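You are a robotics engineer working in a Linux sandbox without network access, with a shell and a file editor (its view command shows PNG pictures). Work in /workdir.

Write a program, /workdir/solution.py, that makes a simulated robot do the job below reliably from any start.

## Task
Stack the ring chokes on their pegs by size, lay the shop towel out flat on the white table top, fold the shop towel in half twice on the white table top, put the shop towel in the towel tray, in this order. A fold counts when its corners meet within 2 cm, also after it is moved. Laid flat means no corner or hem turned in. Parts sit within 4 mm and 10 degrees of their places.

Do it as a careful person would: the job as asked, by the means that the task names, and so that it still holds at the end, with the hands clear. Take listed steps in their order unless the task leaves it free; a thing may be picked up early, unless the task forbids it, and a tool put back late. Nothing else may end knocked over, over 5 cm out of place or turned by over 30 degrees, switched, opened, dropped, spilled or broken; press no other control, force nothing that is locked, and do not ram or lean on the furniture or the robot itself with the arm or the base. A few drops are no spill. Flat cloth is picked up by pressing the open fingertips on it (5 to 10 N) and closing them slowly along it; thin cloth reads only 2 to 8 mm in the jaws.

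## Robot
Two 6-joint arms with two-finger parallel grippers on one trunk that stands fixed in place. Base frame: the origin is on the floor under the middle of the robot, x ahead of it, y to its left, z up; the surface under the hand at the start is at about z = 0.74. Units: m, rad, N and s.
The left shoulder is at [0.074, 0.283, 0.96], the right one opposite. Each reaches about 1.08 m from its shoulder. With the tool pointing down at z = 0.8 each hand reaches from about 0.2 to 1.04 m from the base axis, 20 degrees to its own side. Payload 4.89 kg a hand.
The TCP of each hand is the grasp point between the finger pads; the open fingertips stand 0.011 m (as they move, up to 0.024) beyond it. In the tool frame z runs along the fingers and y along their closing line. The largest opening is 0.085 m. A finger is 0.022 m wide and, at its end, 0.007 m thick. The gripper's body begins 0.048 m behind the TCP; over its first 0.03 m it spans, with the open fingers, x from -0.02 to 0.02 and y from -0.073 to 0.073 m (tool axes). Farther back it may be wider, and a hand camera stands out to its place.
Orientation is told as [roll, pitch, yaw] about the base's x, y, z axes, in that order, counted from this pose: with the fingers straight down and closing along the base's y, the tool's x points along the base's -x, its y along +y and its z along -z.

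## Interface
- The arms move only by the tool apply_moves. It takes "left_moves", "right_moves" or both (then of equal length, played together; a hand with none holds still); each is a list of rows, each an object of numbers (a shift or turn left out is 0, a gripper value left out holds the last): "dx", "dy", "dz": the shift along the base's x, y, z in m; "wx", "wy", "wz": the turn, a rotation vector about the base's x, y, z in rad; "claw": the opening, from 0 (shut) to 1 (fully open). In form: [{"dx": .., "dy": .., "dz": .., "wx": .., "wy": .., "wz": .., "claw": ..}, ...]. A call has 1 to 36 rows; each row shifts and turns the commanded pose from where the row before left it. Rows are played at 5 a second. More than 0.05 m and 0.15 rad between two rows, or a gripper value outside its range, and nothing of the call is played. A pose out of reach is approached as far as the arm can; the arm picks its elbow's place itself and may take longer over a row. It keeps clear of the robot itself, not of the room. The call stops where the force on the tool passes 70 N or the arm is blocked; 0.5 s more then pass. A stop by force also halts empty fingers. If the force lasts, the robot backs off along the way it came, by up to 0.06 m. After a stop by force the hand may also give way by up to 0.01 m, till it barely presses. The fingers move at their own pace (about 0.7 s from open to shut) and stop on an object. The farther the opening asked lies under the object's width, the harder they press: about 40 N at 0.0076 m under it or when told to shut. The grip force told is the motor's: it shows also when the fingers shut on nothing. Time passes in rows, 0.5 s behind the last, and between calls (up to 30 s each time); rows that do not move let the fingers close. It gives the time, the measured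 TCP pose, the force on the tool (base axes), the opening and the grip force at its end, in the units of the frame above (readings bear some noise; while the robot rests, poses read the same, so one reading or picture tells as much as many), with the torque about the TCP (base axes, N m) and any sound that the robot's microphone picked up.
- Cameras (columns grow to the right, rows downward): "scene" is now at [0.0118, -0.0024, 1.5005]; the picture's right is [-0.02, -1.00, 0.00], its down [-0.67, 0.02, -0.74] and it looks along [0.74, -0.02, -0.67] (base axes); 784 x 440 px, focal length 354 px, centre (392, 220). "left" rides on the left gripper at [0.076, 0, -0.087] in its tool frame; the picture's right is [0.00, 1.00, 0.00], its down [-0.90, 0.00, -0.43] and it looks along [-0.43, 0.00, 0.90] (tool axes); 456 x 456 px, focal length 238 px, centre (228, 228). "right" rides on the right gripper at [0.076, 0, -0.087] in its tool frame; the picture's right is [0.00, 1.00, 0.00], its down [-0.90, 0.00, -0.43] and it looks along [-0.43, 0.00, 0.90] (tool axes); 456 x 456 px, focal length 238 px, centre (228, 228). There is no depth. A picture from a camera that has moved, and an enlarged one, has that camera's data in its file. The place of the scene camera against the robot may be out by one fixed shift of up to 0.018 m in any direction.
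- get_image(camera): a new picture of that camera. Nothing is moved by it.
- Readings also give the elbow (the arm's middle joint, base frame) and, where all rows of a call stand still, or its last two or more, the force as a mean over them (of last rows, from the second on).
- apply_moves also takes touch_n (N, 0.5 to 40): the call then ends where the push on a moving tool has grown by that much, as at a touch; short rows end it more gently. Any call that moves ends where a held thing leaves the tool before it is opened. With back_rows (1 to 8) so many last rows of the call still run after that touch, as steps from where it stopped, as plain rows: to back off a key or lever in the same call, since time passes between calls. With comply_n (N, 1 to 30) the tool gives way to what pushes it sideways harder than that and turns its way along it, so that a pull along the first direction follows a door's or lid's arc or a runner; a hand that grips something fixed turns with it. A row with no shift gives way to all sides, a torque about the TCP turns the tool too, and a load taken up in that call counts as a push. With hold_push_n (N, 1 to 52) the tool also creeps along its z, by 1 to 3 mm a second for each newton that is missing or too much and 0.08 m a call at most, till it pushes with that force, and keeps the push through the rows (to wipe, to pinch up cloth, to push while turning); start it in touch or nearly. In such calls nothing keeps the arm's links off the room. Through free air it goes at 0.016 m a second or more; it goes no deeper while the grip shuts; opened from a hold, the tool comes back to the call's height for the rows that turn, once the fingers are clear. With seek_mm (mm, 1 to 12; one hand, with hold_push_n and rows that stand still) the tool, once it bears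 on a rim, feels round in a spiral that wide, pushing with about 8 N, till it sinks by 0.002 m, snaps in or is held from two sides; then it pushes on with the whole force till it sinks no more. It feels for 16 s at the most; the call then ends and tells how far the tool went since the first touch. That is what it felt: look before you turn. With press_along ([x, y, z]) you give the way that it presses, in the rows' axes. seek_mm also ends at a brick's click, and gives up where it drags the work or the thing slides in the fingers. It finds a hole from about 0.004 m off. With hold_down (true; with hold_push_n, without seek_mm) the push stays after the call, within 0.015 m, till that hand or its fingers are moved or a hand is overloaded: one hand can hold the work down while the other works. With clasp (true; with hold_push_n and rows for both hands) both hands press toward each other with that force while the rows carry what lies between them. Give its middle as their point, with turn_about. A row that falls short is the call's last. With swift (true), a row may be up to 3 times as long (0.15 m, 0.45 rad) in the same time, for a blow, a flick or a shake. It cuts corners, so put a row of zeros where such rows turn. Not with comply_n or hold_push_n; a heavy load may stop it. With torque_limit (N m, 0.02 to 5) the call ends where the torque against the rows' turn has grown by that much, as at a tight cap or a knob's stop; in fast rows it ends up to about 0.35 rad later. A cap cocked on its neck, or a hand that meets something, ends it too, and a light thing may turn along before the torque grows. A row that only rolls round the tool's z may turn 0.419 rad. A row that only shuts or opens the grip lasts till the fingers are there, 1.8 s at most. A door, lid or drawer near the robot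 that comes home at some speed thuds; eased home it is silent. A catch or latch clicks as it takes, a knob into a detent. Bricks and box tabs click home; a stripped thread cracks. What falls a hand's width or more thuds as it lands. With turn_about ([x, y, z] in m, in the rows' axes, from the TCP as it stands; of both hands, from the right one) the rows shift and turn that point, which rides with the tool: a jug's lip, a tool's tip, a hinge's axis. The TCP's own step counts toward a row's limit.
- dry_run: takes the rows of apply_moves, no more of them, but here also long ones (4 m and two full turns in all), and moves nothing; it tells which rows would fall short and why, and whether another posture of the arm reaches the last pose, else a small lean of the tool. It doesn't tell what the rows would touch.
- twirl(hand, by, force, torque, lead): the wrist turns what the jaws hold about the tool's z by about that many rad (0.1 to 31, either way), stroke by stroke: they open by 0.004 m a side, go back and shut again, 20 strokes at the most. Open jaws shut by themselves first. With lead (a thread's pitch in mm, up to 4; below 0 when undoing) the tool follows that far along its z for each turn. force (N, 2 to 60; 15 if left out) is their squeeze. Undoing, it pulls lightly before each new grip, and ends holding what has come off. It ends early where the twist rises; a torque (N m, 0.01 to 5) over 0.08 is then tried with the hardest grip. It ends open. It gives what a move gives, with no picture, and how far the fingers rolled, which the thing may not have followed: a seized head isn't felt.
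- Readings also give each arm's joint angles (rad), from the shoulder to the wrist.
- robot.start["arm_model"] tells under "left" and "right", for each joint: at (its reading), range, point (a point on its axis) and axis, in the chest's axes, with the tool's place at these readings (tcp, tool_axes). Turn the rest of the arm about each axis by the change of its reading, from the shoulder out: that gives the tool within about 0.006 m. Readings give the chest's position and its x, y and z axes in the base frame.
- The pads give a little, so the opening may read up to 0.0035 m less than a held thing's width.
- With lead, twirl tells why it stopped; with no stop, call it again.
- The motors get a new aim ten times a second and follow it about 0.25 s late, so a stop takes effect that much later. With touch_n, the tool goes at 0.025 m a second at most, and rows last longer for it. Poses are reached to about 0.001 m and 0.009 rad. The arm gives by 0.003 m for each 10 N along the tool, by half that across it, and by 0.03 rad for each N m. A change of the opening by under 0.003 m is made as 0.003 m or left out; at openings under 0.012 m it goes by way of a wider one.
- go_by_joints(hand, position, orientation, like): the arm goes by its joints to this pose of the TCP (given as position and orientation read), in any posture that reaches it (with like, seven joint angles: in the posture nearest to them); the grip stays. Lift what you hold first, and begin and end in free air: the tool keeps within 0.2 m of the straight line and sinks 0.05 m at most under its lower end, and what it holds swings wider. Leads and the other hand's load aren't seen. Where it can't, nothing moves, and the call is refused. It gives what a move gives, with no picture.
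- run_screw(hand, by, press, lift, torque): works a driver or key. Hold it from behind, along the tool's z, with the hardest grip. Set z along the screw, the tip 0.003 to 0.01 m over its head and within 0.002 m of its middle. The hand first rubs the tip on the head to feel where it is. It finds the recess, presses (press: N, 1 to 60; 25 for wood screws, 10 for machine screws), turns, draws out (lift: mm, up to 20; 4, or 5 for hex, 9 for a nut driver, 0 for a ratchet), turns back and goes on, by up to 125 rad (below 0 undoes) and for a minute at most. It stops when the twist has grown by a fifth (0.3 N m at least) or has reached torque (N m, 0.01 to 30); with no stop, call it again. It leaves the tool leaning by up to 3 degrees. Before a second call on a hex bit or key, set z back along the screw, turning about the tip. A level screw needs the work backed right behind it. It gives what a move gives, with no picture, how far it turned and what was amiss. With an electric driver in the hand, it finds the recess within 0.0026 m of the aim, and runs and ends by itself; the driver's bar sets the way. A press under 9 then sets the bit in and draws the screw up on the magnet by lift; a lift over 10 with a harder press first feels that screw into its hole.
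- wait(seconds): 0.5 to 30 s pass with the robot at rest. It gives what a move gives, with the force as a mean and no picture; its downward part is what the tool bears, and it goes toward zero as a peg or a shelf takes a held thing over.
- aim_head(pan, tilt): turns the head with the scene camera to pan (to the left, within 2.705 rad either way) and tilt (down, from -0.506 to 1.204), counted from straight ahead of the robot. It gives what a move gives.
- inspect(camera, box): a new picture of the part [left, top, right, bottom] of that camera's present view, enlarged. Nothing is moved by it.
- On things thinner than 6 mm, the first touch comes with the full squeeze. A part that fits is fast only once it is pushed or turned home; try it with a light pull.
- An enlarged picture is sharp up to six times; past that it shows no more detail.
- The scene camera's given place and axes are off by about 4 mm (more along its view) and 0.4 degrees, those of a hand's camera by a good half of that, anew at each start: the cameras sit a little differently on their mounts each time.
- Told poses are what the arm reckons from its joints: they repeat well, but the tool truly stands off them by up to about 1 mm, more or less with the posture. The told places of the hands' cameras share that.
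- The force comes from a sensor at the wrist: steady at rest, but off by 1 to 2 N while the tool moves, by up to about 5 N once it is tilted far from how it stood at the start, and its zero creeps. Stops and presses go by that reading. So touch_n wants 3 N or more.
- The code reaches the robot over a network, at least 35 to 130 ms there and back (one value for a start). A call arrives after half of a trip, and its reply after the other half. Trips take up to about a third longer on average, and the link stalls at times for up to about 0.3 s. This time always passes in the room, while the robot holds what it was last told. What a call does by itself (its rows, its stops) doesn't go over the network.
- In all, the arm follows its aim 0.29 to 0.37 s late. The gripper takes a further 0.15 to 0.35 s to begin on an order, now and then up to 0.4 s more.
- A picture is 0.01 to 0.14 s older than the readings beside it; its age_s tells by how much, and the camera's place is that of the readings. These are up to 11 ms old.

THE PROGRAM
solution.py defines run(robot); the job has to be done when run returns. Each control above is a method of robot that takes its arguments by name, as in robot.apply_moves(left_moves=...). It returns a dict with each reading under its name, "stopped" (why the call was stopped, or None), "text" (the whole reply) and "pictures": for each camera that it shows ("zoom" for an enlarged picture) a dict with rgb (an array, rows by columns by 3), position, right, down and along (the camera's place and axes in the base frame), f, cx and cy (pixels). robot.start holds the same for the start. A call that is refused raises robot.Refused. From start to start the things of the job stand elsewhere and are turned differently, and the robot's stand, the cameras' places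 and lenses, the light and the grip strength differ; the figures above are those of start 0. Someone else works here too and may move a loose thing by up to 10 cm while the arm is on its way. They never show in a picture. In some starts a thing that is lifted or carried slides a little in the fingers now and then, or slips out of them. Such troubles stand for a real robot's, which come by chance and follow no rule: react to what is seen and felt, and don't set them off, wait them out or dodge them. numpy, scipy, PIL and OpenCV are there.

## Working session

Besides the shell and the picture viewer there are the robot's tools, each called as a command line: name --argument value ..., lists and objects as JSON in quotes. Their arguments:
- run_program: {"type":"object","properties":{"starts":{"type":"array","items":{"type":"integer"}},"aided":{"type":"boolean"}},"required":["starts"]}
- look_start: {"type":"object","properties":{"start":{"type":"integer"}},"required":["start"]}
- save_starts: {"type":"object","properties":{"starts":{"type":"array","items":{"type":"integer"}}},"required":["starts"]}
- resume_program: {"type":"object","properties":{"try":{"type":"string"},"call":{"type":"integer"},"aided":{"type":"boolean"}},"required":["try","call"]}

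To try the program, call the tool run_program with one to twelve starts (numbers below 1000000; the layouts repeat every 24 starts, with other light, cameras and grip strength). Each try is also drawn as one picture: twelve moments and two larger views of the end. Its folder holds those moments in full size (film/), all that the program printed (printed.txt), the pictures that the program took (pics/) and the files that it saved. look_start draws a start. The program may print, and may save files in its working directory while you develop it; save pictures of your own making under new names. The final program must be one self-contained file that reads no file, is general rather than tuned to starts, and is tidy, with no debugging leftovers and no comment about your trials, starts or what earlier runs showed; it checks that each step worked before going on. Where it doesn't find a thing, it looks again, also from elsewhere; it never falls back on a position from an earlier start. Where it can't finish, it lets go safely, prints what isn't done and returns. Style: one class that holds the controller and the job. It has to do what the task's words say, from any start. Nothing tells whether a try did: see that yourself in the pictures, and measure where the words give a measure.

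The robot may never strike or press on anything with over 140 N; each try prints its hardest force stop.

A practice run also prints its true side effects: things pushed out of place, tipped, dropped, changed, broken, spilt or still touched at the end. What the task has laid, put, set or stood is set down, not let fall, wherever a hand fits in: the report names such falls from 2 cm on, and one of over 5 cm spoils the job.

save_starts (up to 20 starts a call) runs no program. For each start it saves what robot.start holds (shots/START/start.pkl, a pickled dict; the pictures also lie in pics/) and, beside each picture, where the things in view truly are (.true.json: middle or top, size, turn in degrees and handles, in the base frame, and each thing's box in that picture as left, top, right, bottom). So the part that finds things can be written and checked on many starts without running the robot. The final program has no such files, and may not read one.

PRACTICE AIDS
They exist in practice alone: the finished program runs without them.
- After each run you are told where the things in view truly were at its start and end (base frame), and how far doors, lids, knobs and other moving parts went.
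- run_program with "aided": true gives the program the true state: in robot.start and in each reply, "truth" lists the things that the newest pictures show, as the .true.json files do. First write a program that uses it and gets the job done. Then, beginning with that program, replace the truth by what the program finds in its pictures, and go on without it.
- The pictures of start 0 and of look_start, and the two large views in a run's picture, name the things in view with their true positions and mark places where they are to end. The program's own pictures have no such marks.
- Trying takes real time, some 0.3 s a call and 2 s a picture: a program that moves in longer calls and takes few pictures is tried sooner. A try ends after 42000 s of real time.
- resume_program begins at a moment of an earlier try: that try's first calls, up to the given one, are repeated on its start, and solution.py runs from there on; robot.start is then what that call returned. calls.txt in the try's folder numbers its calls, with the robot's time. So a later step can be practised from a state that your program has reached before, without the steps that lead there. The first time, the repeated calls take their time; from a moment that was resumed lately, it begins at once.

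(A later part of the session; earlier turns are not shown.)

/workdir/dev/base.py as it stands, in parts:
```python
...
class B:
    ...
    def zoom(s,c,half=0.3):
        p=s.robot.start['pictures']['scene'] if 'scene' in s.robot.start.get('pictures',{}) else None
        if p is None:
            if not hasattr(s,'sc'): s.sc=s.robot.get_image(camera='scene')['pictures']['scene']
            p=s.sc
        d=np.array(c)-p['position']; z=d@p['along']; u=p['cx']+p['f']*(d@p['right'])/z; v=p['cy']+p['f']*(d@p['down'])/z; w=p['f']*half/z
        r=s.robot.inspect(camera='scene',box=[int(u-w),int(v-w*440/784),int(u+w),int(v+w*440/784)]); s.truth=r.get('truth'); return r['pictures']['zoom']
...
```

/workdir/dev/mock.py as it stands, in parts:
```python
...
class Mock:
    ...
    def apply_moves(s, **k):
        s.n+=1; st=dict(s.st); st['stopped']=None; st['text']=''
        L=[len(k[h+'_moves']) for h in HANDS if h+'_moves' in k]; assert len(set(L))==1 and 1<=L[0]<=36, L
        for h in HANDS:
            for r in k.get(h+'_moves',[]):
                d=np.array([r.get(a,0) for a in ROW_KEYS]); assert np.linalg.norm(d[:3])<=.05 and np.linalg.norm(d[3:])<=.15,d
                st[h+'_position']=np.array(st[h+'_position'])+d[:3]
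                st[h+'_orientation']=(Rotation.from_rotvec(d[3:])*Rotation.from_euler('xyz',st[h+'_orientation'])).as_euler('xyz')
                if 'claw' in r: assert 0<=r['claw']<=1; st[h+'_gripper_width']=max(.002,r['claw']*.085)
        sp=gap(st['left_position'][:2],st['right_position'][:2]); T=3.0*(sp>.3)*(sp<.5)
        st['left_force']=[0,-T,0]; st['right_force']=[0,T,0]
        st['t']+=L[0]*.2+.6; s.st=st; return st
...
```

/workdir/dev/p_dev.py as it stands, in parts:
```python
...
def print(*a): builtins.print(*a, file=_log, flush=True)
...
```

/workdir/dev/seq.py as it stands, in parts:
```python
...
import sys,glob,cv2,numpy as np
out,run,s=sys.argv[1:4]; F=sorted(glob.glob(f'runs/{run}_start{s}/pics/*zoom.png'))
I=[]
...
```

run_program --starts '[0,1,2,3,4,5,6,8]' --aided true

```text
start 0: the program ran to its end; ended at 434 s after 200 calls; force stops 0; side effects: none; picture: runs/017_start0/film.png
truly, at the start (base frame, m): large ring choke middle [0.66, 0.425, 0.749], turned 59.0 degrees; large ring choke middle [0.755, 0.327, 0.749], turned -101.0 degrees; large ring choke middle [0.776, 0.099, 0.749], turned -94.0 degrees; medium ring choke middle [0.668, 0.302, 0.748], turned -71.0 degrees; medium ring choke middle [0.684, 0.082, 0.748], turned -166.0 degrees; medium ring choke middle [0.979, 0.407, 0.748], turned 124.0 degrees; small ring choke middle [0.643, 0.179, 0.746], turned -84.0 degrees; small ring choke middle [0.78, 0.436, 0.746], turned -174.0 degrees; small ring choke middle [0.809, 0.217, 0.746], turned -11.0 degrees; shop towel middle [0.862, -0.163, 0.746], its own corners [[0.658, -0.142, 0.741], [0.777, -0.345, 0.741], [1.069, -0.196, 0.741], [0.963, -0.005, 0.741]], 46% lying open; white table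 top top [0.89, -0.13, 0.74], turned -90.0 degrees; towel tray top [0.795, -0.535, 0.744], turned -90.0 degrees
truly, at the end (base frame, m): large ring choke middle [0.66, 0.425, 0.749], turned 59.0 degrees; large ring choke middle [0.755, 0.327, 0.749], turned -101.0 degrees; large ring choke middle [0.87, 0.481, 0.749], turned -90.0 degrees; medium ring choke middle [0.668, 0.302, 0.748], turned -71.0 degrees; medium ring choke middle [0.63, 0.359, 0.748], turned -162.0 degrees; medium ring choke middle [0.979, 0.407, 0.748], turned 124.0 degrees; small ring choke middle [0.643, 0.179, 0.746], turned -84.0 degrees; small ring choke middle [0.78, 0.436, 0.746], turned -174.0 degrees; small ring choke middle [0.809, 0.217, 0.746], turned -11.0 degrees; shop towel middle [0.764, -0.51, 0.76], its own corners [[0.699, -0.578, 0.745], [0.69, -0.595, 0.751], [0.693, -0.372, 0.741], [0.746, -0.374, 0.773]], 27% lying open; white table top top [0.89, -0.13, 0.74], turned -90.0 degrees; towel tray top [0.795, -0.535, 0.744], turned -90.0 degrees; towel tray middle [0.795, -0.535, 0.757], turned -90.0 degrees

start 1: the program ran to its end; ended at 173 s after 86 calls; force stops 0; side effects: none; picture: runs/017_start1/film.png
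truly, at the start (base frame, m): large ring choke middle [0.63, 0.366, 0.749], turned -155.0 degrees; large ring choke middle [0.758, 0.3, 0.749], turned -113.0 degrees; large ring choke middle [0.874, 0.083, 0.749], turned 127.0 degrees; medium ring choke middle [0.66, 0.263, 0.748], turned 169.0 degrees; medium ring choke middle [0.788, 0.036, 0.748], turned -74.0 degrees; medium ring choke middle [0.912, 0.418, 0.748], turned 142.0 degrees; small ring choke middle [0.708, 0.035, 0.746], turned -167.0 degrees; small ring choke middle [0.785, 0.432, 0.746], turned 108.0 degrees; small ring choke middle [0.762, 0.222, 0.746], turned -146.0 degrees; shop towel middle [0.813, -0.123, 0.747], its own corners [[0.66, 0.015, 0.741], [0.637, -0.218, 0.741], [0.959, -0.277, 0.741], [0.988, -0.056, 0.741]], 45% lying open; white table top top [0.89, -0.13, 0.74], turned -90.0 degrees; towel tray top [0.795, -0.535, 0.744], turned -90.0 degrees
truly, at the end (base frame, m): large ring choke middle [0.63, 0.366, 0.749], turned -155.0 degrees; large ring choke middle [0.758, 0.3, 0.749], turned -113.0 degrees; large ring choke middle [0.629, 0.48, 0.749], turned 126.0 degrees; medium ring choke middle [0.66, 0.263, 0.748], turned 169.0 degrees; medium ring choke middle [0.87, 0.48, 0.748], turned -74.0 degrees; medium ring choke middle [0.912, 0.418, 0.748], turned 142.0 degrees; small ring choke middle [0.69, 0.421, 0.746], turned -164.0 degrees; small ring choke middle [0.785, 0.432, 0.746], turned 108.0 degrees; small ring choke middle [0.762, 0.222, 0.746], turned -146.0 degrees; shop towel middle [0.752, -0.086, 0.742], its own corners [[0.921, 0.101, 0.741], [0.574, 0.081, 0.732], [0.586, -0.268, 0.693], [0.923, -0.227, 0.741]], 73% lying open; white table top top [0.89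, -0.13, 0.74], turned -90.0 degrees; towel tray top [0.795, -0.535, 0.744], turned -90.0 degrees; towel tray middle [0.795, -0.535, 0.757], turned -90.0 degrees
ERR the shop towel could not be slid to the table's edge

start 2: the program ran to its end; ended at 500 s after 231 calls; force stops 0; side effects: none; picture: runs/017_start2/film.png
truly, at the start (base frame, m): large ring choke middle [0.67, 0.418, 0.749], turned -149.0 degrees; large ring choke middle [0.725, 0.254, 0.749], turned -30.0 degrees; large ring choke middle [0.836, 0.14, 0.749], turned -113.0 degrees; medium ring choke middle [0.663, 0.341, 0.748], turned 97.0 degrees; medium ring choke middle [0.78, 0.046, 0.748], turned -114.0 degrees; medium ring choke middle [0.827, 0.349, 0.748], turned 35.0 degrees; small ring choke middle [0.633, 0.065, 0.746], turned -54.0 degrees; small ring choke middle [0.818, 0.426, 0.746], turned 112.0 degrees; small ring choke middle [0.76, 0.177, 0.746], turned -42.0 degrees; shop towel middle [0.798, -0.127, 0.746], its own corners [[0.622, -0.022, 0.741], [0.644, -0.256, 0.741], [0.972, -0.247, 0.742], [0.957, -0.028, 0.741]], 45% lying open; white table top top [0.89, -0.13, 0.74], turned -90.0 degrees; towel tray top [0.795, -0.535, 0.744], turned -90.0 degrees; towel tray middle [0.795, -0.535, 0.757], turned -90.0 degrees
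truly, at the end (base frame, m): large ring choke middle [0.67, 0.418, 0.749], turned -149.0 degrees; large ring choke middle [0.725, 0.254, 0.749], turned -30.0 degrees; large ring choke middle [0.627, 0.481, 0.749], turned -111.0 degrees; medium ring choke middle [0.663, 0.341, 0.748], turned 97.0 degrees; medium ring choke middle [0.751, 0.48, 0.748], turned -115.0 degrees; medium ring choke middle [0.827, 0.349, 0.748], turned 35.0 degrees; small ring choke middle [0.871, 0.481, 0.746], turned -54.0 degrees; small ring choke middle [0.818, 0.426, 0.746], turned 112.0 degrees; small ring choke middle [0.76, 0.177, 0.746], turned -42.0 degrees; shop towel middle [0.84, -0.534, 0.754], its own corners [[0.942, -0.623, 0.771], [0.839, -0.489, 0.751], [0.944, -0.6, 0.752], [0.943, -0.617, 0.769]], 24% lying open; white table top top [0.89, -0.13, 0.74], turned -90.0 degrees; towel tray top [0.794, -0.544, 0.744], turned -92.0 degrees; towel tray middle [0.794, -0.544, 0.757], turned -92.0 degrees

start 3: the program ran to its end; ended at 435 s after 209 calls; force stops 0; side effects: none; picture: runs/017_start3/film.png
truly, at the start (base frame, m): large ring choke middle [0.65, 0.452, 0.749], turned 166.0 degrees; large ring choke middle [0.82, 0.327, 0.749], turned -83.0 degrees; large ring choke middle [0.739, 0.07, 0.749], turned -51.0 degrees; medium ring choke middle [0.647, 0.37, 0.748], turned -44.0 degrees; medium ring choke middle [0.746, 0.186, 0.748], turned -67.0 degrees; medium ring choke middle [0.829, 0.411, 0.748], turned 34.0 degrees; small ring choke middle [0.651, 0.132, 0.746], turned -77.0 degrees; small ring choke middle [0.737, 0.292, 0.746], turned -118.0 degrees; small ring choke middle [0.814, 0.231, 0.746], turned -66.0 degrees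; shop towel middle [0.901, -0.111, 0.746], its own corners [[0.751, 0.03, 0.741], [0.721, -0.201, 0.741], [1.046, -0.26, 0.741], [1.077, -0.047, 0.741]], 45% lying open; white table top top [0.89, -0.13, 0.74], turned -90.0 degrees; towel tray top [0.795, -0.535, 0.744], turned -90.0 degrees
truly, at the end (base frame, m): large ring choke middle [0.65, 0.452, 0.749], turned 166.0 degrees; large ring choke middle [0.82, 0.327, 0.749], turned -83.0 degrees; large ring choke middle [0.75, 0.481, 0.749], turned -54.0 degrees; medium ring choke middle [0.647, 0.37, 0.748], turned -44.0 degrees; medium ring choke middle [0.746, 0.186, 0.748], turned -67.0 degrees; medium ring choke middle [0.829, 0.411, 0.748], turned 34.0 degrees; small ring choke middle [0.87, 0.479, 0.746], turned -79.0 degrees; small ring choke middle [0.737, 0.292, 0.746], turned -118.0 degrees; small ring choke middle [0.814, 0.231, 0.746], turned -66.0 degrees; shop towel middle [0.735, -0.417, 0.76], its own corners [[0.699, -0.528, 0.745], [0.671, -0.54, 0.751], [0.654, -0.341, 0.747], [0.664, -0.343, 0.741]], 26% lying open; white table top top [0.89, -0.13, 0.74], turned -90.0 degrees; towel tray top [0.795, -0.535, 0.744], turned -90.0 degrees; towel tray middle [0.795, -0.535, 0.757], turned -90.0 degrees

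start 4: the program ran to its end; ended at 478 s after 235 calls; force stops 0; side effects: towel tray was pushed out of place; picture: runs/017_start4/film.png
truly, at the start (base frame, m): large ring choke middle [0.645, 0.464, 0.749], turned -91.0 degrees; large ring choke middle [0.804, 0.404, 0.749], turned 80.0 degrees; large ring choke middle [0.718, 0.059, 0.749], turned -81.0 degrees; medium ring choke middle [0.73, 0.287, 0.748], turned -63.0 degrees; medium ring choke middle [0.845, 0.065, 0.748], turned -87.0 degrees; medium ring choke middle [1.008, 0.353, 0.748], turned 151.0 degrees; small ring choke middle [0.792, 0.152, 0.746], turned -79.0 degrees; small ring choke middle [0.828, 0.323, 0.746], turned 46.0 degrees; small ring choke middle [0.776, 0.222, 0.746], turned -97.0 degrees; shop towel middle [0.836, -0.093, 0.746], its own corners [[0.644, -0.02, 0.741], [0.707, -0.248, 0.741], [1.028, -0.18, 0.741], [0.975, 0.033, 0.741]], 46% lying open; white table top top [0.89, -0.13, 0.74], turned -90.0 degrees; towel tray top [0.795, -0.535, 0.744], turned -90.0 degrees; towel tray middle [0.795, -0.535, 0.757], turned -90.0 degrees
truly, at the end (base frame, m): large ring choke middle [0.645, 0.464, 0.749], turned -91.0 degrees; large ring choke middle [0.804, 0.404, 0.749], turned 80.0 degrees; large ring choke middle [0.75, 0.48, 0.749], turned -82.0 degrees; medium ring choke middle [0.73, 0.287, 0.748], turned -63.0 degrees; medium ring choke middle [0.87, 0.48, 0.748], turned -90.0 degrees; medium ring choke middle [1.008, 0.353, 0.748], turned 151.0 degrees; small ring choke middle [0.93, 0.421, 0.746], turned -81.0 degrees; small ring choke middle [0.828, 0.323, 0.746], turned 46.0 degrees; small ring choke middle [0.776, 0.222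, 0.746], turned -97.0 degrees; shop towel middle [0.77, -0.519, 0.762], its own corners [[0.885, -0.574, 0.758], [0.848, -0.582, 0.773], [0.897, -0.538, 0.741], [0.885, -0.573, 0.756]], 22% lying open; white table top top [0.89, -0.13, 0.74], turned -90.0 degrees; towel tray top [0.7, -0.577, 0.744], turned -74.0 degrees; towel tray middle [0.7, -0.577, 0.757], turned -74.0 degrees

start 5: the program ran to its end; ended at 163 s after 79 calls; force stops 0; side effects: none; picture: runs/017_start5/film.png
truly, at the start (base frame, m): large ring choke middle [0.659, 0.383, 0.749], turned -88.0 degrees; large ring choke middle [0.747, 0.268, 0.749], turned -85.0 degrees; large ring choke middle [0.819, 0.127, 0.749], turned -131.0 degrees; medium ring choke middle [0.65, 0.274, 0.748], turned -107.0 degrees; medium ring choke middle [0.723, 0.09, 0.748], turned 102.0 degrees; medium ring choke middle [0.829, 0.376, 0.748], turned 36.0 degrees; small ring choke middle [0.647, 0.165, 0.746], turned 93.0 degrees; small ring choke middle [0.753, 0.394, 0.746], turned 5.0 degrees; small ring choke middle [0.844, 0.305, 0.746], turned -35.0 degrees; shop towel middle [0.848, -0.108, 0.747], its own corners [[0.674, 0.0, 0.741], [0.693, -0.236, 0.741], [1.019, -0.232, 0.743], [1.008, -0.011, 0.741]], 45% lying open; white table top top [0.89, -0.13, 0.74], turned -90.0 degrees; towel tray top [0.795, -0.535, 0.744], turned -90.0 degrees
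truly, at the end (base frame, m): large ring choke middle [0.659, 0.383, 0.749], turned -88.0 degrees; large ring choke middle [0.747, 0.268, 0.749], turned -85.0 degrees; large ring choke middle [0.631, 0.48, 0.749], turned -129.0 degrees; medium ring choke middle [0.65, 0.274, 0.748], turned -107.0 degrees; medium ring choke middle [0.75, 0.479, 0.748], turned 100.0 degrees; medium ring choke middle [0.829, 0.376, 0.748], turned 36.0 degrees; small ring choke middle [0.871, 0.48, 0.746], turned 88.0 degrees; small ring choke middle [0.753, 0.394, 0.746], turned 5.0 degrees; small ring choke middle [0.844, 0.305, 0.746], turned -35.0 degrees; shop towel middle [0.765, -0.062, 0.747], its own corners [[0.938, 0.094, 0.741], [0.568, 0.071, 0.734], [0.562, -0.162, 0.713], [0.916, -0.203, 0.741]], 68% lying open; white table top top [0.89, -0.13, 0.74], turned -90.0 degrees; towel tray top [0.795, -0.535, 0.744], turned -90.0 degrees; towel tray middle [0.795, -0.535, 0.757], turned -90.0 degrees
ERR the shop towel could not be slid to the table's edge

start 6: the program ran to its end; ended at 403 s after 192 calls; force stops 0; side effects: none; picture: runs/017_start6/film.png
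truly, at the start (base frame, m): large ring choke middle [0.653, 0.364, 0.749], turned 96.0 degrees; large ring choke middle [0.754, 0.308, 0.749], turned 64.0 degrees; large ring choke middle [0.9, 0.084, 0.749], turned -156.0 degrees; medium ring choke middle [0.655, 0.26, 0.748], turned -96.0 degrees; medium ring choke middle [0.749, 0.108, 0.748], turned -80.0 degrees; medium ring choke middle [0.883, 0.42, 0.748], turned 32.0 degrees; small ring choke middle [0.685, 0.093, 0.746], turned -154.0 degrees; small ring choke middle [0.724, 0.41, 0.746], turned 85.0 degrees; small ring choke middle [0.803, 0.183, 0.746], turned -65.0 degrees; shop towel middle [0.85, -0.111, 0.746], its own corners [[0.681, 0.006, 0.741], [0.689, -0.232, 0.741], [1.016, -0.24, 0.741], [1.014, -0.023, 0.741]], 45% lying open; white table top top [0.89, -0.13, 0.74], turned -90.0 degrees; towel tray top [0.795, -0.535, 0.744], turned -90.0 degrees
truly, at the end (base frame, m): large ring choke middle [0.653, 0.364, 0.749], turned 96.0 degrees; large ring choke middle [0.754, 0.308, 0.749], turned 64.0 degrees; large ring choke middle [0.63, 0.479, 0.749], turned -158.0 degrees; medium ring choke middle [0.655, 0.26, 0.748], turned -96.0 degrees; medium ring choke middle [0.75, 0.481, 0.748], turned -83.0 degrees; medium ring choke middle [0.883, 0.42, 0.748], turned 32.0 degrees; small ring choke middle [0.931, 0.48, 0.746], turned -158.0 degrees; small ring choke middle [0.724, 0.41, 0.746], turned 85.0 degrees; small ring choke middle [0.803, 0.183, 0.746], turned -65.0 degrees; shop towel middle [0.732, -0.449, 0.762], its own corners [[0.57, -0.35, 0.727], [0.689, -0.493, 0.749], [0.837, -0.598, 0.747], [0.593, -0.348, 0.742]], 32% lying open; white table top top [0.89, -0.13,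 0.74], turned -90.0 degrees; towel tray top [0.795, -0.535, 0.744], turned -90.0 degrees; towel tray middle [0.795, -0.535, 0.757], turned -90.0 degrees

start 8: the program ran to its end; ended at 499 s after 245 calls; force stops 0; side effects: none; picture: runs/017_start8/film.png
truly, at the start (base frame, m): large ring choke middle [0.728, 0.455, 0.749], turned 13.0 degrees; large ring choke middle [0.705, 0.231, 0.749], turned -48.0 degrees; large ring choke middle [0.743, 0.03, 0.749], turned -52.0 degrees; medium ring choke middle [0.622, 0.201, 0.748], turned 9.0 degrees; medium ring choke middle [0.825, 0.13, 0.748], turned -72.0 degrees; medium ring choke middle [0.832, 0.31, 0.748], turned -9.0 degrees; small ring choke middle [0.711, 0.111, 0.746], turned 103.0 degrees; small ring choke middle [0.681, 0.367, 0.746], turned -5.0 degrees; small ring choke middle [0.828, 0.239, 0.746], turned 20.0 degrees; shop towel middle [0.877, -0.164, 0.746], its own corners [[0.681, -0.103, 0.741], [0.758, -0.327, 0.741], [1.074, -0.239, 0.742], [1.007, -0.031, 0.741]], 45% lying open; white table top top [0.89, -0.13, 0.74], turned -90.0 degrees; towel tray top [0.795, -0.535, 0.744], turned -90.0 degrees
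truly, at the end (base frame, m): large ring choke middle [0.728, 0.455, 0.749], turned 13.0 degrees; large ring choke middle [0.705, 0.231, 0.749], turned -48.0 degrees; large ring choke middle [0.63, 0.479, 0.749], turned -54.0 degrees; medium ring choke middle [0.622, 0.201, 0.748], turned 9.0 degrees; medium ring choke middle [0.81, 0.48, 0.748], turned -71.0 degrees; medium ring choke middle [0.832, 0.31, 0.748], turned -9.0 degrees; small ring choke middle [0.931, 0.48, 0.746], turned 102.0 degrees; small ring choke middle [0.681, 0.367, 0.746], turned -5.0 degrees; small ring choke middle [0.828, 0.239, 0.746], turned 20.0 degrees; shop towel middle [0.688, -0.19, 0.747], its own corners [[0.569, -0.098, 0.76], [0.585, -0.199, 0.748], [0.623, -0.087, 0.741], [0.582, -0.087, 0.744]], 27% lying open; white table top top [0.89, -0.13, 0.74], turned -90.0 degrees; towel tray top [0.795, -0.535, 0.744], turned -90.0 degrees; towel tray middle [0.795, -0.535, 0.757], turned -90.0 degrees
ERR the folded towel could not be slid to the table's edge
```

```bash
cd /workdir && for s in 0 2 3; do echo "== $s"; grep -v "press\|slid\|taut\|bite" runs/017_start$s/log.txt | cut -c1-200; done; grep -h felt runs/017_*/log.txt
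```

```text
== 0
({}, [((0, -1), 0.5, 1), ((-1, 0), 0.5, 1)])
  felt 0.5912 0.5878 [2.3 1.4 0.6]
edge 0.5877500000000001 [ 0.7831 -0.5328] [0.1671 0.1405] t75 n38  166.8321647644043
  shape [ -85. -117. -104. -122.] 0.491 [9. 4. 0. 1.] 33 open 0.46 true-seen [[0,-27,0],[4,-2,0],[-13,9,0],[-7,-7,0]]
  ends [ 585.  -83.  712. -254.] open 0.63 true-seen [[0,-1,-3],[6,-1,0],[-7,-15,0],[-1,4,0]]
  ends [ 564.   47.  574. -170.] open 0.69 true-seen [[4,2,-9],[19,-6,-21],[-23,-11,0],[-28,17,0]]
  take t126 n61 l:w1.9 [593,47,749] lean0.95 r:w1.9 [592,-170,748] lean0.95 open 0.69 maxgap 460 [[929,96,741],[572,65,763],[580,-203,751],[928,-209,741]]
  hang t141 n67 l:w1.9 [542,80,1211] lean0.01 r:w1.9 [543,-216,1210] lean0.00
  laid t147 n69 l:w1.9 [1034,80,749] lean0.51 r:w1.9 [1034,-215,750] lean0.31 open 0.92 maxgap 561 [[608,110,741],[1021,97,772],[1046,-241,757],[619,-243,741]]
  shape [ 11.   6.   0. -18.] 0.947 [ 3.  0. inf  2.] 46 open 0.89 true-seen [[0,2,0],[2,0,0],[-37,2,16],[-52,-8,22]]
  ends [ 610.   82.  632. -229.] open 0.89 true-seen [[-1,1,0],[3,-1,0],[-38,1,16],[-52,-8,22]]
  ends [ 568.   78.  565. -227.] open 0.93 true-seen [[1,1,-3],[9,-4,-10],[-33,4,10],[-50,-11,15]]
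  take t180 n89 l:w1.9 [593,78,748] lean0.95 r:w1.9 [593,-227,748] lean0.96 open 0.93 maxgap 549 [[575,97,760],[950,70,756],[983,-270,751],[574,-249,762]]
  hang t192 n95 l:w1.9 [543,79,1210] lean0.00 r:w1.6 [543,-235,1212] lean0.00
  laid t199 n97 l:w1.9 [1033,80,750] lean0.51 r:w1.6 [1033,-234,750] lean0.29 open 0.95 maxgap 554 [[1023,99,769],[610,75,741],[615,-276,741],[1027,-255,773]]
  shape [10.  6.  8.  4.] 1.052 [0. 3. 0. 5.] 19 open 1.0 true-seen [[0,1,0],[3,-1,0],[-2,3,5],[2,4,0]]
FLAT t207 n101  open 1.0 maxgap 587 [[1072,93,741],[611,75,741],[615,-276,741],[1070,-256,746]]
  ends [ 610.   55.  608. -255.] open 1.0 true-seen [[-1,0,0],[3,-1,0],[-3,3,5],[2,4,0]]
  ends [ 564.   54.  566. -250.] open 1.0 true-seen [[5,1,-9],[13,-6,-13],[-3,3,5],[3,4,0]]
  take t233 n115 l:w1.9 [593,53,748] lean0.95 r:w8.8 [593,-250,748] lean0.95 open 0.97 maxgap 570 [[1027,95,741],[572,66,763],[578,-256,764],[1025,-256,746]]
  over t239 n117 l:w1.6 [1000,72,753] lean0.35 r:w8.3 [1010,-238,752] lean0.18 open 0.49 maxgap 350 [[1034,94,741],[991,84,777],[1010,-245,775],[1025,-256,746]]
F1 t253 n121  open 0.49 maxgap 354 [[1034,94,741],[985,81,781],[1006,-259,758],[1025,-256,743]] top 0.781
T1 t275 n128  open 0.49 maxgap 351 [[1000,-204,741],[986,-142,775],[651,-163,762],[650,-186,744]] top 0.775
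  ends [ 636.    6.  644. -164.] open 0.49 true-seen [[13,-188,21],[3,-2,3],[7,0,0],[-13,-160,34]]
  ends [ 567.   55.  562. -114.] open 0.49 true-seen [[-3,-188,8],[9,-2,-8],[7,-1,0],[-23,-158,34]]
  take t302 n142 l:w2.9 [592,55,748] lean0.95 r:w3.2 [592,-115,748] lean0.96 open 0.48 maxgap 347 [[914,-182,741],[903,-117,772],[572,-124,764],[573,-134,761]]
  over t307 n144 l:w2.9 [903,24,755] lean0.06 r:w3.5 [888,-150,756] lean0.01 open 0.24 maxgap 47 [[931,-181,741],[923,-183,743],[889,-160,781],[887,-170,780]]
F2 t317 n148  open 0.25 maxgap 29 [[931,-181,741],[923,-183,745],[932,-155,747],[914,-173,760]] top 0.77
  end [ 847. -171.] -1.556 open 0.25 maxgap 29 [[931,-181,741],[923,-183,745],[932,-155,747],[914,-173,760]] [[774, 37], [755, -170], [940, -173], [953, 31]]
  end [ 557. -185.] 0.084 open 0.25 maxgap 28 [[563,-275,728],[559,-266,735],[585,-275,746],[564,-257,753]] [[564, -102], [550, -267], [784, -281], [793, -105]]
  end [ 567. -190.] -0.026 open 0.25 maxgap 30 [[576,-280,738],[573,-272,745],[602,-278,747],[581,-261,759]] [[565, -106], [570, -274], [800, -270], [795, -93]]
  take t366 n169 r:w4.5 [592,-190,749] lean0.96 open 0.24 maxgap 33 [[575,-280,742],[573,-271,749],[606,-274,745],[580,-257,753]]
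  hang t370 n172 r:w4.5 [704,-198,1015] lean0.01 open 0.08 maxgap 67 [[743,-263,1012],[744,-259,1017],[743,-261,987],[746,-196,992]]
  over t376 n174 r:w4.5 [911,-198,759] lean0.00 open 0.19 maxgap 75 [[931,-274,750],[936,-263,747],[908,-261,741],[909,-202,741]]
END t383 n178  open 0.22 maxgap 83 [[931,-281,747],[940,-275,747],[910,-259,743],[908,-201,741]] top 0.79
  end [ 750. -174.] 0.348 open 0.22 maxgap 83 [[931,-281,747],[940,-275,747],[910,-259,743],[908,-201,741]] [[779, -96], [722, -252], [950, -273], [969, -125]]
  end [ 565. -187.] -0.032 open 0.23 maxgap 89 [[776,-239,754],[783,-229,752],[758,-236,741],[728,-164,741]] [[562, -104], [567, -270], [781, -241], [748, -71]]
  take t413 n191 r:w3.2 [593,-186,749] lean0.95 open 0.21 maxgap 90 [[773,-242,752],[783,-229,751],[758,-237,741],[728,-164,741]]
  hang t420 n194 r:w3.2 [694,-546,987] lean0.00 open 0.14 maxgap 234 [[701,-570,792],[703,-607,768],[684,-374,741],[749,-379,754]]
  over t425 n196 r:w3.2 [873,-546,759] lean0.00 open 0.27 maxgap 228 [[700,-577,745],[691,-594,753],[693,-372,741],[746,-373,774]]
END t433 n200  open 0.27 maxgap 228 [[699,-578,745],[690,-595,751],[693,-372,741],[746,-374,773]] top 0.789
end 433.4 3246.0989530086517 200
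== 2
({'part': 0.6, 'w': 0.085}, [((0, -1), 0.5, -1), ((-1, 0), 0.5, 1)])
  felt 0.5913 0.5913 [-1.5 -0.6  1. ]
edge 0.59125 [ 0.789 -0.526] [0.165 0.138] t90 n43  208.47245264053345
  shape [ -88. -118. -107. -123.] 0.473 [8. 1. 1. 1.] 32 open 0.45 true-seen [[-14,-25,0],[-4,-7,0],[-13,0,1],[-11,-13,0]]
  ends [ 795.  116.  605. -177.] open 0.57 true-seen [[-20,-2,0],[-1,-8,0],[-3,-4,1],[-49,88,0]]
  ends [ 574.   79.  568. -261.] open 0.66 true-seen [[-16,-21,-7],[6,-10,-8],[-2,-5,0],[-30,-41,0]]
  take t137 n65 l:w3.2 [592,79,748] lean0.95 r:w2.0 [593,-261,749] lean0.96 open 0.67 maxgap 471 [[576,74,760],[576,-282,760],[850,-309,741],[897,-44,741]]
  hang t151 n71 l:w2.8 [547,80,1096] lean0.00 r:w2.0 [547,-315,1097] lean0.01
  laid t156 n73 l:w2.8 [922,80,751] lean0.03 r:w2.0 [921,-314,750] lean0.01 open 0.87 maxgap 531 [[922,76,772],[922,-333,770],[596,-343,741],[603,34,747]]
  shape [  59. -105.   77.  -99.] 0.956 [4. 4. 3. 9.] 19 open 0.93 true-seen [[12,-26,7],[-2,-5,0],[2,-4,0],[5,-29,4]]
  ends [ 590.   41.  598. -318.] open 0.93 true-seen [[12,-26,7],[-3,-5,0],[3,-4,0],[5,-29,4]]
  ends [ 568.   46.  568. -305.] open 0.93 true-seen [[11,-24,9],[7,-9,-10],[2,-5,0],[4,-30,4]]
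  take t190 n91 l:w2.8 [593,46,749] lean0.96 r:w2.0 [592,-304,748] lean0.95 open 0.93 maxgap 534 [[933,65,745],[923,-328,741],[574,-330,761],[582,44,758]]
  hang t202 n97 l:w2.8 [547,80,1096] lean0.00 r:w2.0 [546,-282,1096] lean0.00
  laid t208 n99 l:w2.8 [922,79,751] lean0.03 r:w2.0 [922,-281,750] lean0.00 open 0.87 maxgap 512 [[592,86,741],[599,-302,741],[922,-306,772],[922,79,765]]
  shape [  73. -103.   68.  -96.] 0.963 [9. 3. 3. 3.] 15 open 0.94 true-seen [[-7,-30,0],[-3,-6,0],[-2,-3,2],[-14,-29,0]]
  ends [ 621. -154.  809. -398.] open 0.93 true-seen [[-3,-1,0],[-7,-1,8],[-32,-14,0],[-24,-15,0]]
  ends [ 565.   52.  566. -256.] open 0.93 true-seen [[1,-1,-7],[5,-3,-8],[-32,0,0],[-30,7,0]]
  take t265 n127 l:w2.0 [592,51,749] lean0.95 r:w2.0 [593,-257,748] lean0.95 open 0.94 maxgap 529 [[964,85,741],[575,64,762],[577,-275,759],[962,-269,741]]
  hang t278 n133 l:w2.0 [546,80,1211] lean0.00 r:w2.0 [546,-242,1211] lean0.00
  laid t284 n135 l:w2.0 [1037,81,749] lean0.54 r:w2.0 [1037,-242,749] lean0.30 open 0.95 maxgap 560 [[613,112,741],[1026,93,769],[1031,-260,769],[610,-240,741]]
ERR not flat
  shape [ 7.  4.  1. -3.] 1.037 [3. 1. 8. 2.] 14 open 1.0 true-seen [[-1,1,0],[-3,-4,0],[-2,-6,0],[3,1,0]]
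FLAT t292 n139  open 1.0 maxgap 586 [[613,112,741],[1069,92,741],[1069,-256,741],[610,-240,741]]
  ends [ 613.   90.  614. -216.] open 1.0 true-seen [[-1,1,0],[-2,-4,0],[-2,-7,0],[4,0,0]]
  ends [ 572.   78.  568. -226.] open 1.0 true-seen [[-1,3,0],[-1,-3,-2],[-1,-6,0],[5,0,0]]
  take t319 n153 l:w2.0 [592,77,748] lean0.95 r:w2.0 [592,-226,748] lean0.95 open 1.0 maxgap 580 [[577,99,760],[1032,81,741],[1026,-268,741],[573,-246,761]]
  over t325 n155 l:w2.0 [1005,62,753] lean0.42 r:w2.0 [1001,-241,753] lean0.15 open 0.5 maxgap 355 [[997,85,771],[1030,81,741],[1030,-268,741],[997,-261,776]]
F1 t333 n159  open 0.51 maxgap 353 [[1042,85,741],[1029,81,741],[1030,-268,741],[1033,-264,746]] top 0.76
T1 t356 n166  open 0.52 maxgap 356 [[996,-212,741],[992,-199,741],[641,-189,741],[645,-191,748]] top 0.759
  ends [ 642.   16.  641. -165.] open 0.52 true-seen [[-2,-225,0],[0,-4,0],[0,7,0],[-26,-213,0]]
  ends [ 569.   49.  569. -133.] open 0.51 true-seen [[4,-226,-9],[4,-3,-9],[4,-5,0],[-23,-214,0]]
  take t382 n180 l:w2.8 [592,49,749] lean0.95 r:w2.8 [592,-133,748] lean0.95 open 0.51 maxgap 350 [[927,-178,741],[923,-165,741],[578,-155,758],[578,-156,760]]
  over t387 n182 l:w2.8 [920,31,754] lean0.12 r:w2.8 [901,-151,755] lean0.00 open 0.26 maxgap 30 [[930,-178,742],[926,-165,741],[901,-172,773],[902,-174,772]]
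F2 t395 n186  open 0.27 maxgap 14 [[930,-179,741],[926,-166,741],[927,-176,747],[930,-177,743]] top 0.766
  end [ 841. -169.] -1.525 open 0.27 maxgap 14 [[930,-179,741],[926,-166,741],[927,-176,747],[930,-177,743]] [[773, 60], [754, -165], [928, -173], [968, 44]]
  end [ 568. -187.] 0.021 open 0.27 maxgap 14 [[566,-278,737],[579,-274,739],[568,-275,744],[568,-278,739]] [[569, -99], [566, -274], [805, -288], [805, -108]]
  take t432 n200 r:w4.8 [593,-186,749] lean0.96 open 0.26 maxgap 14 [[564,-277,742],[577,-272,741],[565,-271,747],[565,-275,744]]
  hang t437 n203 r:w4.4 [939,-185,1023] lean0.20 open 0.08 maxgap 86 [[883,-174,1007],[908,-160,979],[897,-245,1024],[884,-202,1007]]
  over t443 n205 r:w4.4 [725,-185,758] lean0.50 open 0.24 maxgap 106 [[704,-216,741],[741,-158,741],[699,-255,748],[713,-246,741]]
END t451 n209  open 0.25 maxgap 121 [[703,-216,741],[741,-158,741],[699,-271,752],[706,-252,741]] top 0.778
  end [ 696. -188.] -0.112 open 0.25 maxgap 121 [[703,-216,741],[741,-158,741],[699,-271,752],[706,-252,741]] [[687, -107], [705, -268], [950, -278], [924, -101]]
  end [ 569. -190.] -0.021 open 0.25 maxgap 121 [[584,-212,739],[621,-165,741],[569,-274,742],[586,-252,739]] [[567, -111], [570, -270], [809, -303], [804, -125]]
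  take t480 n222 r:w4.8 [593,-190,749] lean0.96 open 0.25 maxgap 116 [[580,-212,739],[618,-165,741],[565,-268,737],[586,-247,740]]
  hang t487 n225 r:w4.4 [674,-525,1024] lean0.00 open 0.08 maxgap 89 [[644,-515,1014],[650,-498,986],[638,-586,1030],[638,-536,1014]]
  over t492 n227 r:w4.4 [891,-524,760] lean0.00 open 0.21 maxgap 118 [[883,-616,782],[863,-500,755],[920,-596,760],[906,-604,785]]
END t500 n231  open 0.24 maxgap 169 [[942,-623,771],[839,-489,751],[944,-600,752],[943,-617,769]] top 0.784
end 499.7 3607.7783267498016 231
== 3
({'h': 0.006, 'arch': 0.85}, [((-1, 0), 0.5, 1), ((-1, 0), 0.5, 1)])
  felt 0.5915 0.5858 [-3.4 -0.5 -2.1]
edge 0.5857500000000001 [ 0.779 -0.534] [0.167 0.142] t76 n38  168.7034046649933
  shape [ -88. -120. -104. -118.] 0.478 [9. 0. 1. 0.] 34 open 0.45 true-seen [[-15,-19,0],[-1,-2,0],[-3,13,0],[-14,-6,0]]
  ends [ 637.  -66.  696. -242.] open 0.56 true-seen [[3,0,0],[14,1,0],[-32,-13,0],[1,5,0]]
  ends [ 563.   49.  575. -132.] open 0.66 true-seen [[6,0,-11],[13,0,-17],[-23,-1,0],[-14,11,0]]
  ends [ 564.   47.  556. -144.] open 0.66 true-seen [[8,2,-11],[5,7,-15],[-23,0,0],[-14,11,0]]
  ends [ 563.   49.  559. -133.] open 0.66 true-seen [[7,1,-10],[17,-1,-22],[-26,-1,0],[-14,11,0]]
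  take t151 n74 l:w1.5 [592,49,748] lean0.95 r:w2.1 [593,-133,750] lean0.96 open 0.65 maxgap 437 [[929,94,741],[572,67,763],[576,-150,762],[926,-189,741]]
  hang t170 n82 l:w1.5 [541,80,1211] lean0.00 r:w1.5 [541,-223,1212] lean0.00
  laid t176 n84 l:w1.5 [1031,80,747] lean0.51 r:w2.1 [1032,-222,748] lean0.30 open 0.96 maxgap 589 [[613,155,741],[1019,100,768],[1041,-249,750],[586,-198,741]]
  shape [ 14. -12.   1. -24.] 1.004 [3. 2. 2. 2.] 14 open 0.95 true-seen [[3,1,0],[2,1,0],[2,4,3],[5,4,0]]
  ends [ 608.  133.  584. -178.] open 0.95 true-seen [[3,2,0],[3,1,0],[2,5,3],[5,4,0]]
  ends [ 560.   82.  564. -230.] open 1.0 true-seen [[2,2,-2],[7,-1,-2],[1,4,3],[5,3,0]]
  take t209 n102 l:w2.1 [593,81,748] lean0.95 r:w2.1 [592,-230,748] lean0.95 open 0.99 maxgap 576 [[573,100,762],[1023,93,741],[1029,-252,744],[573,-246,761]]
  hang t224 n110 l:w2.1 [541,80,1211] lean0.01 r:w1.5 [541,-241,1211] lean0.00
  laid t230 n112 l:w2.1 [1032,80,746] lean0.51 r:w1.5 [1032,-241,749] lean0.26 open 0.94 maxgap 554 [[1020,98,768],[607,75,741],[610,-275,741],[1025,-257,771]]
  shape [ 10.  -4.   3. -13.] 1.032 [1. 2. 0. 7.] 14 open 0.98 true-seen [[2,0,0],[7,0,1],[8,5,0],[4,6,0]]
FLAT t239 n116  open 0.98 maxgap 575 [[1053,91,741],[608,75,741],[610,-275,742],[1062,-253,741]]
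  ends [ 606.   54.  601. -255.] open 0.98 true-seen [[2,1,0],[7,0,1],[8,5,0],[4,6,0]]
  ends [ 561.   53.  563. -250.] open 0.99 true-seen [[9,1,-9],[13,-4,-12],[7,4,0],[3,6,0]]
  take t264 n130 l:w2.1 [592,52,748] lean0.95 r:w2.1 [593,-251,748] lean0.95 open 1.0 maxgap 575 [[1026,97,741],[572,69,763],[585,-272,753],[1034,-251,741]]
  over t270 n132 l:w2.1 [1010,68,749] lean0.42 r:w2.1 [1005,-238,748] lean0.18 open 0.5 maxgap 358 [[1050,95,741],[1000,85,772],[1003,-260,759],[1029,-252,741]]
F1 t278 n136  open 0.5 maxgap 359 [[1033,101,741],[1028,91,744],[1021,-258,743],[1029,-251,741]] top 0.761
T1 t299 n143  open 0.51 maxgap 359 [[1001,-212,741],[992,-204,744],[642,-199,747],[650,-208,741]] top 0.755
  ends [ 630.   -0.  637. -188.] open 0.51 true-seen [[9,-219,6],[7,0,0],[2,11,3],[-9,-209,3]]
  ends [ 565.   50.  566. -136.] open 0.51 true-seen [[2,-220,1],[-2,6,1],[9,2,0],[-20,-212,3]]
  take t325 n157 l:w2.9 [592,49,748] lean0.95 r:w2.5 [592,-136,750] lean0.96 open 0.51 maxgap 358 [[928,-180,741],[919,-172,744],[572,-146,764],[580,-155,757]]
  over t330 n159 l:w2.9 [909,24,753] lean0.09 r:w2.5 [898,-159,751] lean0.00 open 0.26 maxgap 38 [[934,-181,741],[926,-172,744],[898,-169,774],[897,-178,766]]
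F2 t339 n163  open 0.26 maxgap 22 [[934,-181,741],[926,-173,743],[928,-171,744],[912,-179,746]] top 0.771
  end [758. -58.] 0.043 open 0.26 maxgap 22 [[934,-181,741],[926,-173,743],[928,-171,744],[912,-179,746]] [[763, 56], [754, -172], [922, -182], [954, 41]]
  end [ 557. -185.] 0.018 open 0.26 maxgap 24 [[747,-304,741],[738,-296,743],[740,-295,744],[723,-304,746]] [[559, -75], [555, -295], [735, -303], [748, -86]]
  take t369 n176 r:w8.4 [593,-185,748] lean0.95 open 0.26 maxgap 26 [[747,-304,741],[738,-296,743],[739,-296,744],[721,-304,746]]
  hang t374 n179 r:w8.4 [727,-185,971] lean0.00 open 0.09 maxgap 63 [[686,-268,801],[723,-264,799],[745,-247,811],[739,-261,828]]
  over t378 n181 r:w8.4 [889,-186,759] lean0.00 open 0.21 maxgap 122 [[728,-277,741],[767,-272,741],[825,-274,759],[850,-287,742]]
END t387 n185  open 0.21 maxgap 124 [[726,-278,741],[766,-272,741],[824,-276,757],[850,-287,742]] top 0.796
  end [ 738. -184.] 0.212 open 0.21 maxgap 124 [[726,-278,741],[766,-272,741],[824,-276,757],[850,-287,742]] [[758, -90], [717, -278], [955, -264], [935, -181]]
  end [ 565. -188.] 0.052 open 0.21 maxgap 126 [[571,-284,735],[613,-272,741],[679,-271,746],[696,-270,742]] [[570, -93], [560, -282], [791, -227], [693, -97]]
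  take t416 n200 r:w1.5 [592,-188,749] lean0.95 open 0.21 maxgap 125 [[572,-284,735],[613,-272,741],[680,-272,745],[696,-270,742]]
  hang t423 n203 r:w1.5 [705,-539,966] lean0.00 open 0.2 maxgap 192 [[678,-530,745],[657,-534,781],[654,-342,750],[664,-343,741]]
  over t427 n205 r:w1.5 [861,-538,758] lean0.00 open 0.26 maxgap 200 [[699,-528,745],[673,-541,754],[654,-342,747],[664,-343,741]]
END t435 n209  open 0.26 maxgap 200 [[699,-528,745],[671,-540,751],[654,-341,747],[664,-343,741]] top 0.798
end 434.9 3128.7798545360565 209
  felt 0.5912 0.5878 [2.3 1.4 0.6]
  felt 0.5913 0.5903 [-1.4  0.2  3.3]
  felt 0.5913 0.5913 [-1.5 -0.6  1. ]
  felt 0.5915 0.5858 [-3.4 -0.5 -2.1]
  felt 0.5909 0.5923 [-0.7 -3.7  0.7]
  felt 0.5914 0.5913 [ 0.2 -2.5  1. ]
  felt 0.5913 0.5908 [0.1 1.  1.3]
  felt 0.5916 0.5918 [-3.1  2.6 -1.8]
```

```bash
cd /workdir && python3 - <<'E'
import glob,json
for s in (0,1,2,3,4,5,6,8):
    F=sorted(glob.glob(f'runs/017_start{s}/pics/*zoom.json'))
    print(s,''.join('S' if json.load(open(f))['position'][2]>1.4 else 'h' for f in F))
E
cat > dev/sc.py <<'E'
# sc.py out run starts first n H : scene zooms only, from the towel stage on; one row block per start
import sys,glob,cv2,json,numpy as np
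out,run=sys.argv[1:3]; a,b=[int(v) for v in sys.argv[4].split(':')]; H=int(sys.argv[5]); n=int(sys.argv[6]); W=int(H*1.3); T=[]
for s in sys.argv[3].split(','):
    F=[f for f in sorted(glob.glob(f'runs/{run}_start{s}/pics/*zoom.png'),key=lambda f:int(f.split('/')[-1].split('_')[0])) if json.load(open(f[:-4]+'.json'))['position'][2]>1.4]
    f=[json.load(open(x[:-4]+'.json'))['f'] for x in F]
    k=next(i for i in range(2,len(F)) if f[i]>f[1]*1.3 and f[i-1]<f[1]*1.3 and (i>3 or True) and all(v>f[1]*1.3 for v in f[i:i+2]))+1
    F=F[k:]
    for i in range(a,b):
        if not -len(F)<=i<len(F): continue
        im=cv2.imread(F[i]); h,w=im.shape[:2]
        if w>h*1.3: c=int((w-h*1.3)/2); im=im[:,c:w-c]
        im=cv2.resize(im,(W,H),interpolation=cv2.INTER_AREA); im=np.clip(im*(190/np.percentile(im,90)),0,255).astype(np.uint8)
        cv2.putText(im,f'{s}:{i}',(4,16),0,.5,(255,0,0),1); T.append(im)
    while len(T)%n: T.append(np.zeros((H,W,3),np.uint8))
cv2.imwrite(out,np.vstack([np.hstack(T[i:i+n]) for i in range(0,len(T),n)]))
E
python3 dev/sc.py dev/v.png 017 0,1,2,3,4,5,6,8 0:8 180 8
```

```text
0 ShhhhhhSSSSSSSShhSSSSSShhSSSShhSSSSShhSSSSShShSSSShShSS
1 ShhhhhhSSSSSSSSSSS
2 ShhhhhhSSSSSSSShhSSSShhSSSSSSSShhSSSShhSSSSShhSSSShShSSSShShSS
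3 ShhhhhhSSSSSSSSSShhSSSShhSSSShhSSSSShhSSSShShSSSSSShShSS
4 ShhhhhhSSSSSSSShhSSSShhSSSSSSSShhSSSShhSSSSShhSSSShShSSSSSShShSS
5 ShhhhhhSSSSSSSSSS
6 ShhhhhhSSSSSSSSShhSSSSSShhSSSSShhSSSShShSSSSSShShSS
8 ShhhhhhSSSSSSSSSShhSSSSSShhSSSShhSSSShhSSSSShhSSSShShSSSSSS
```

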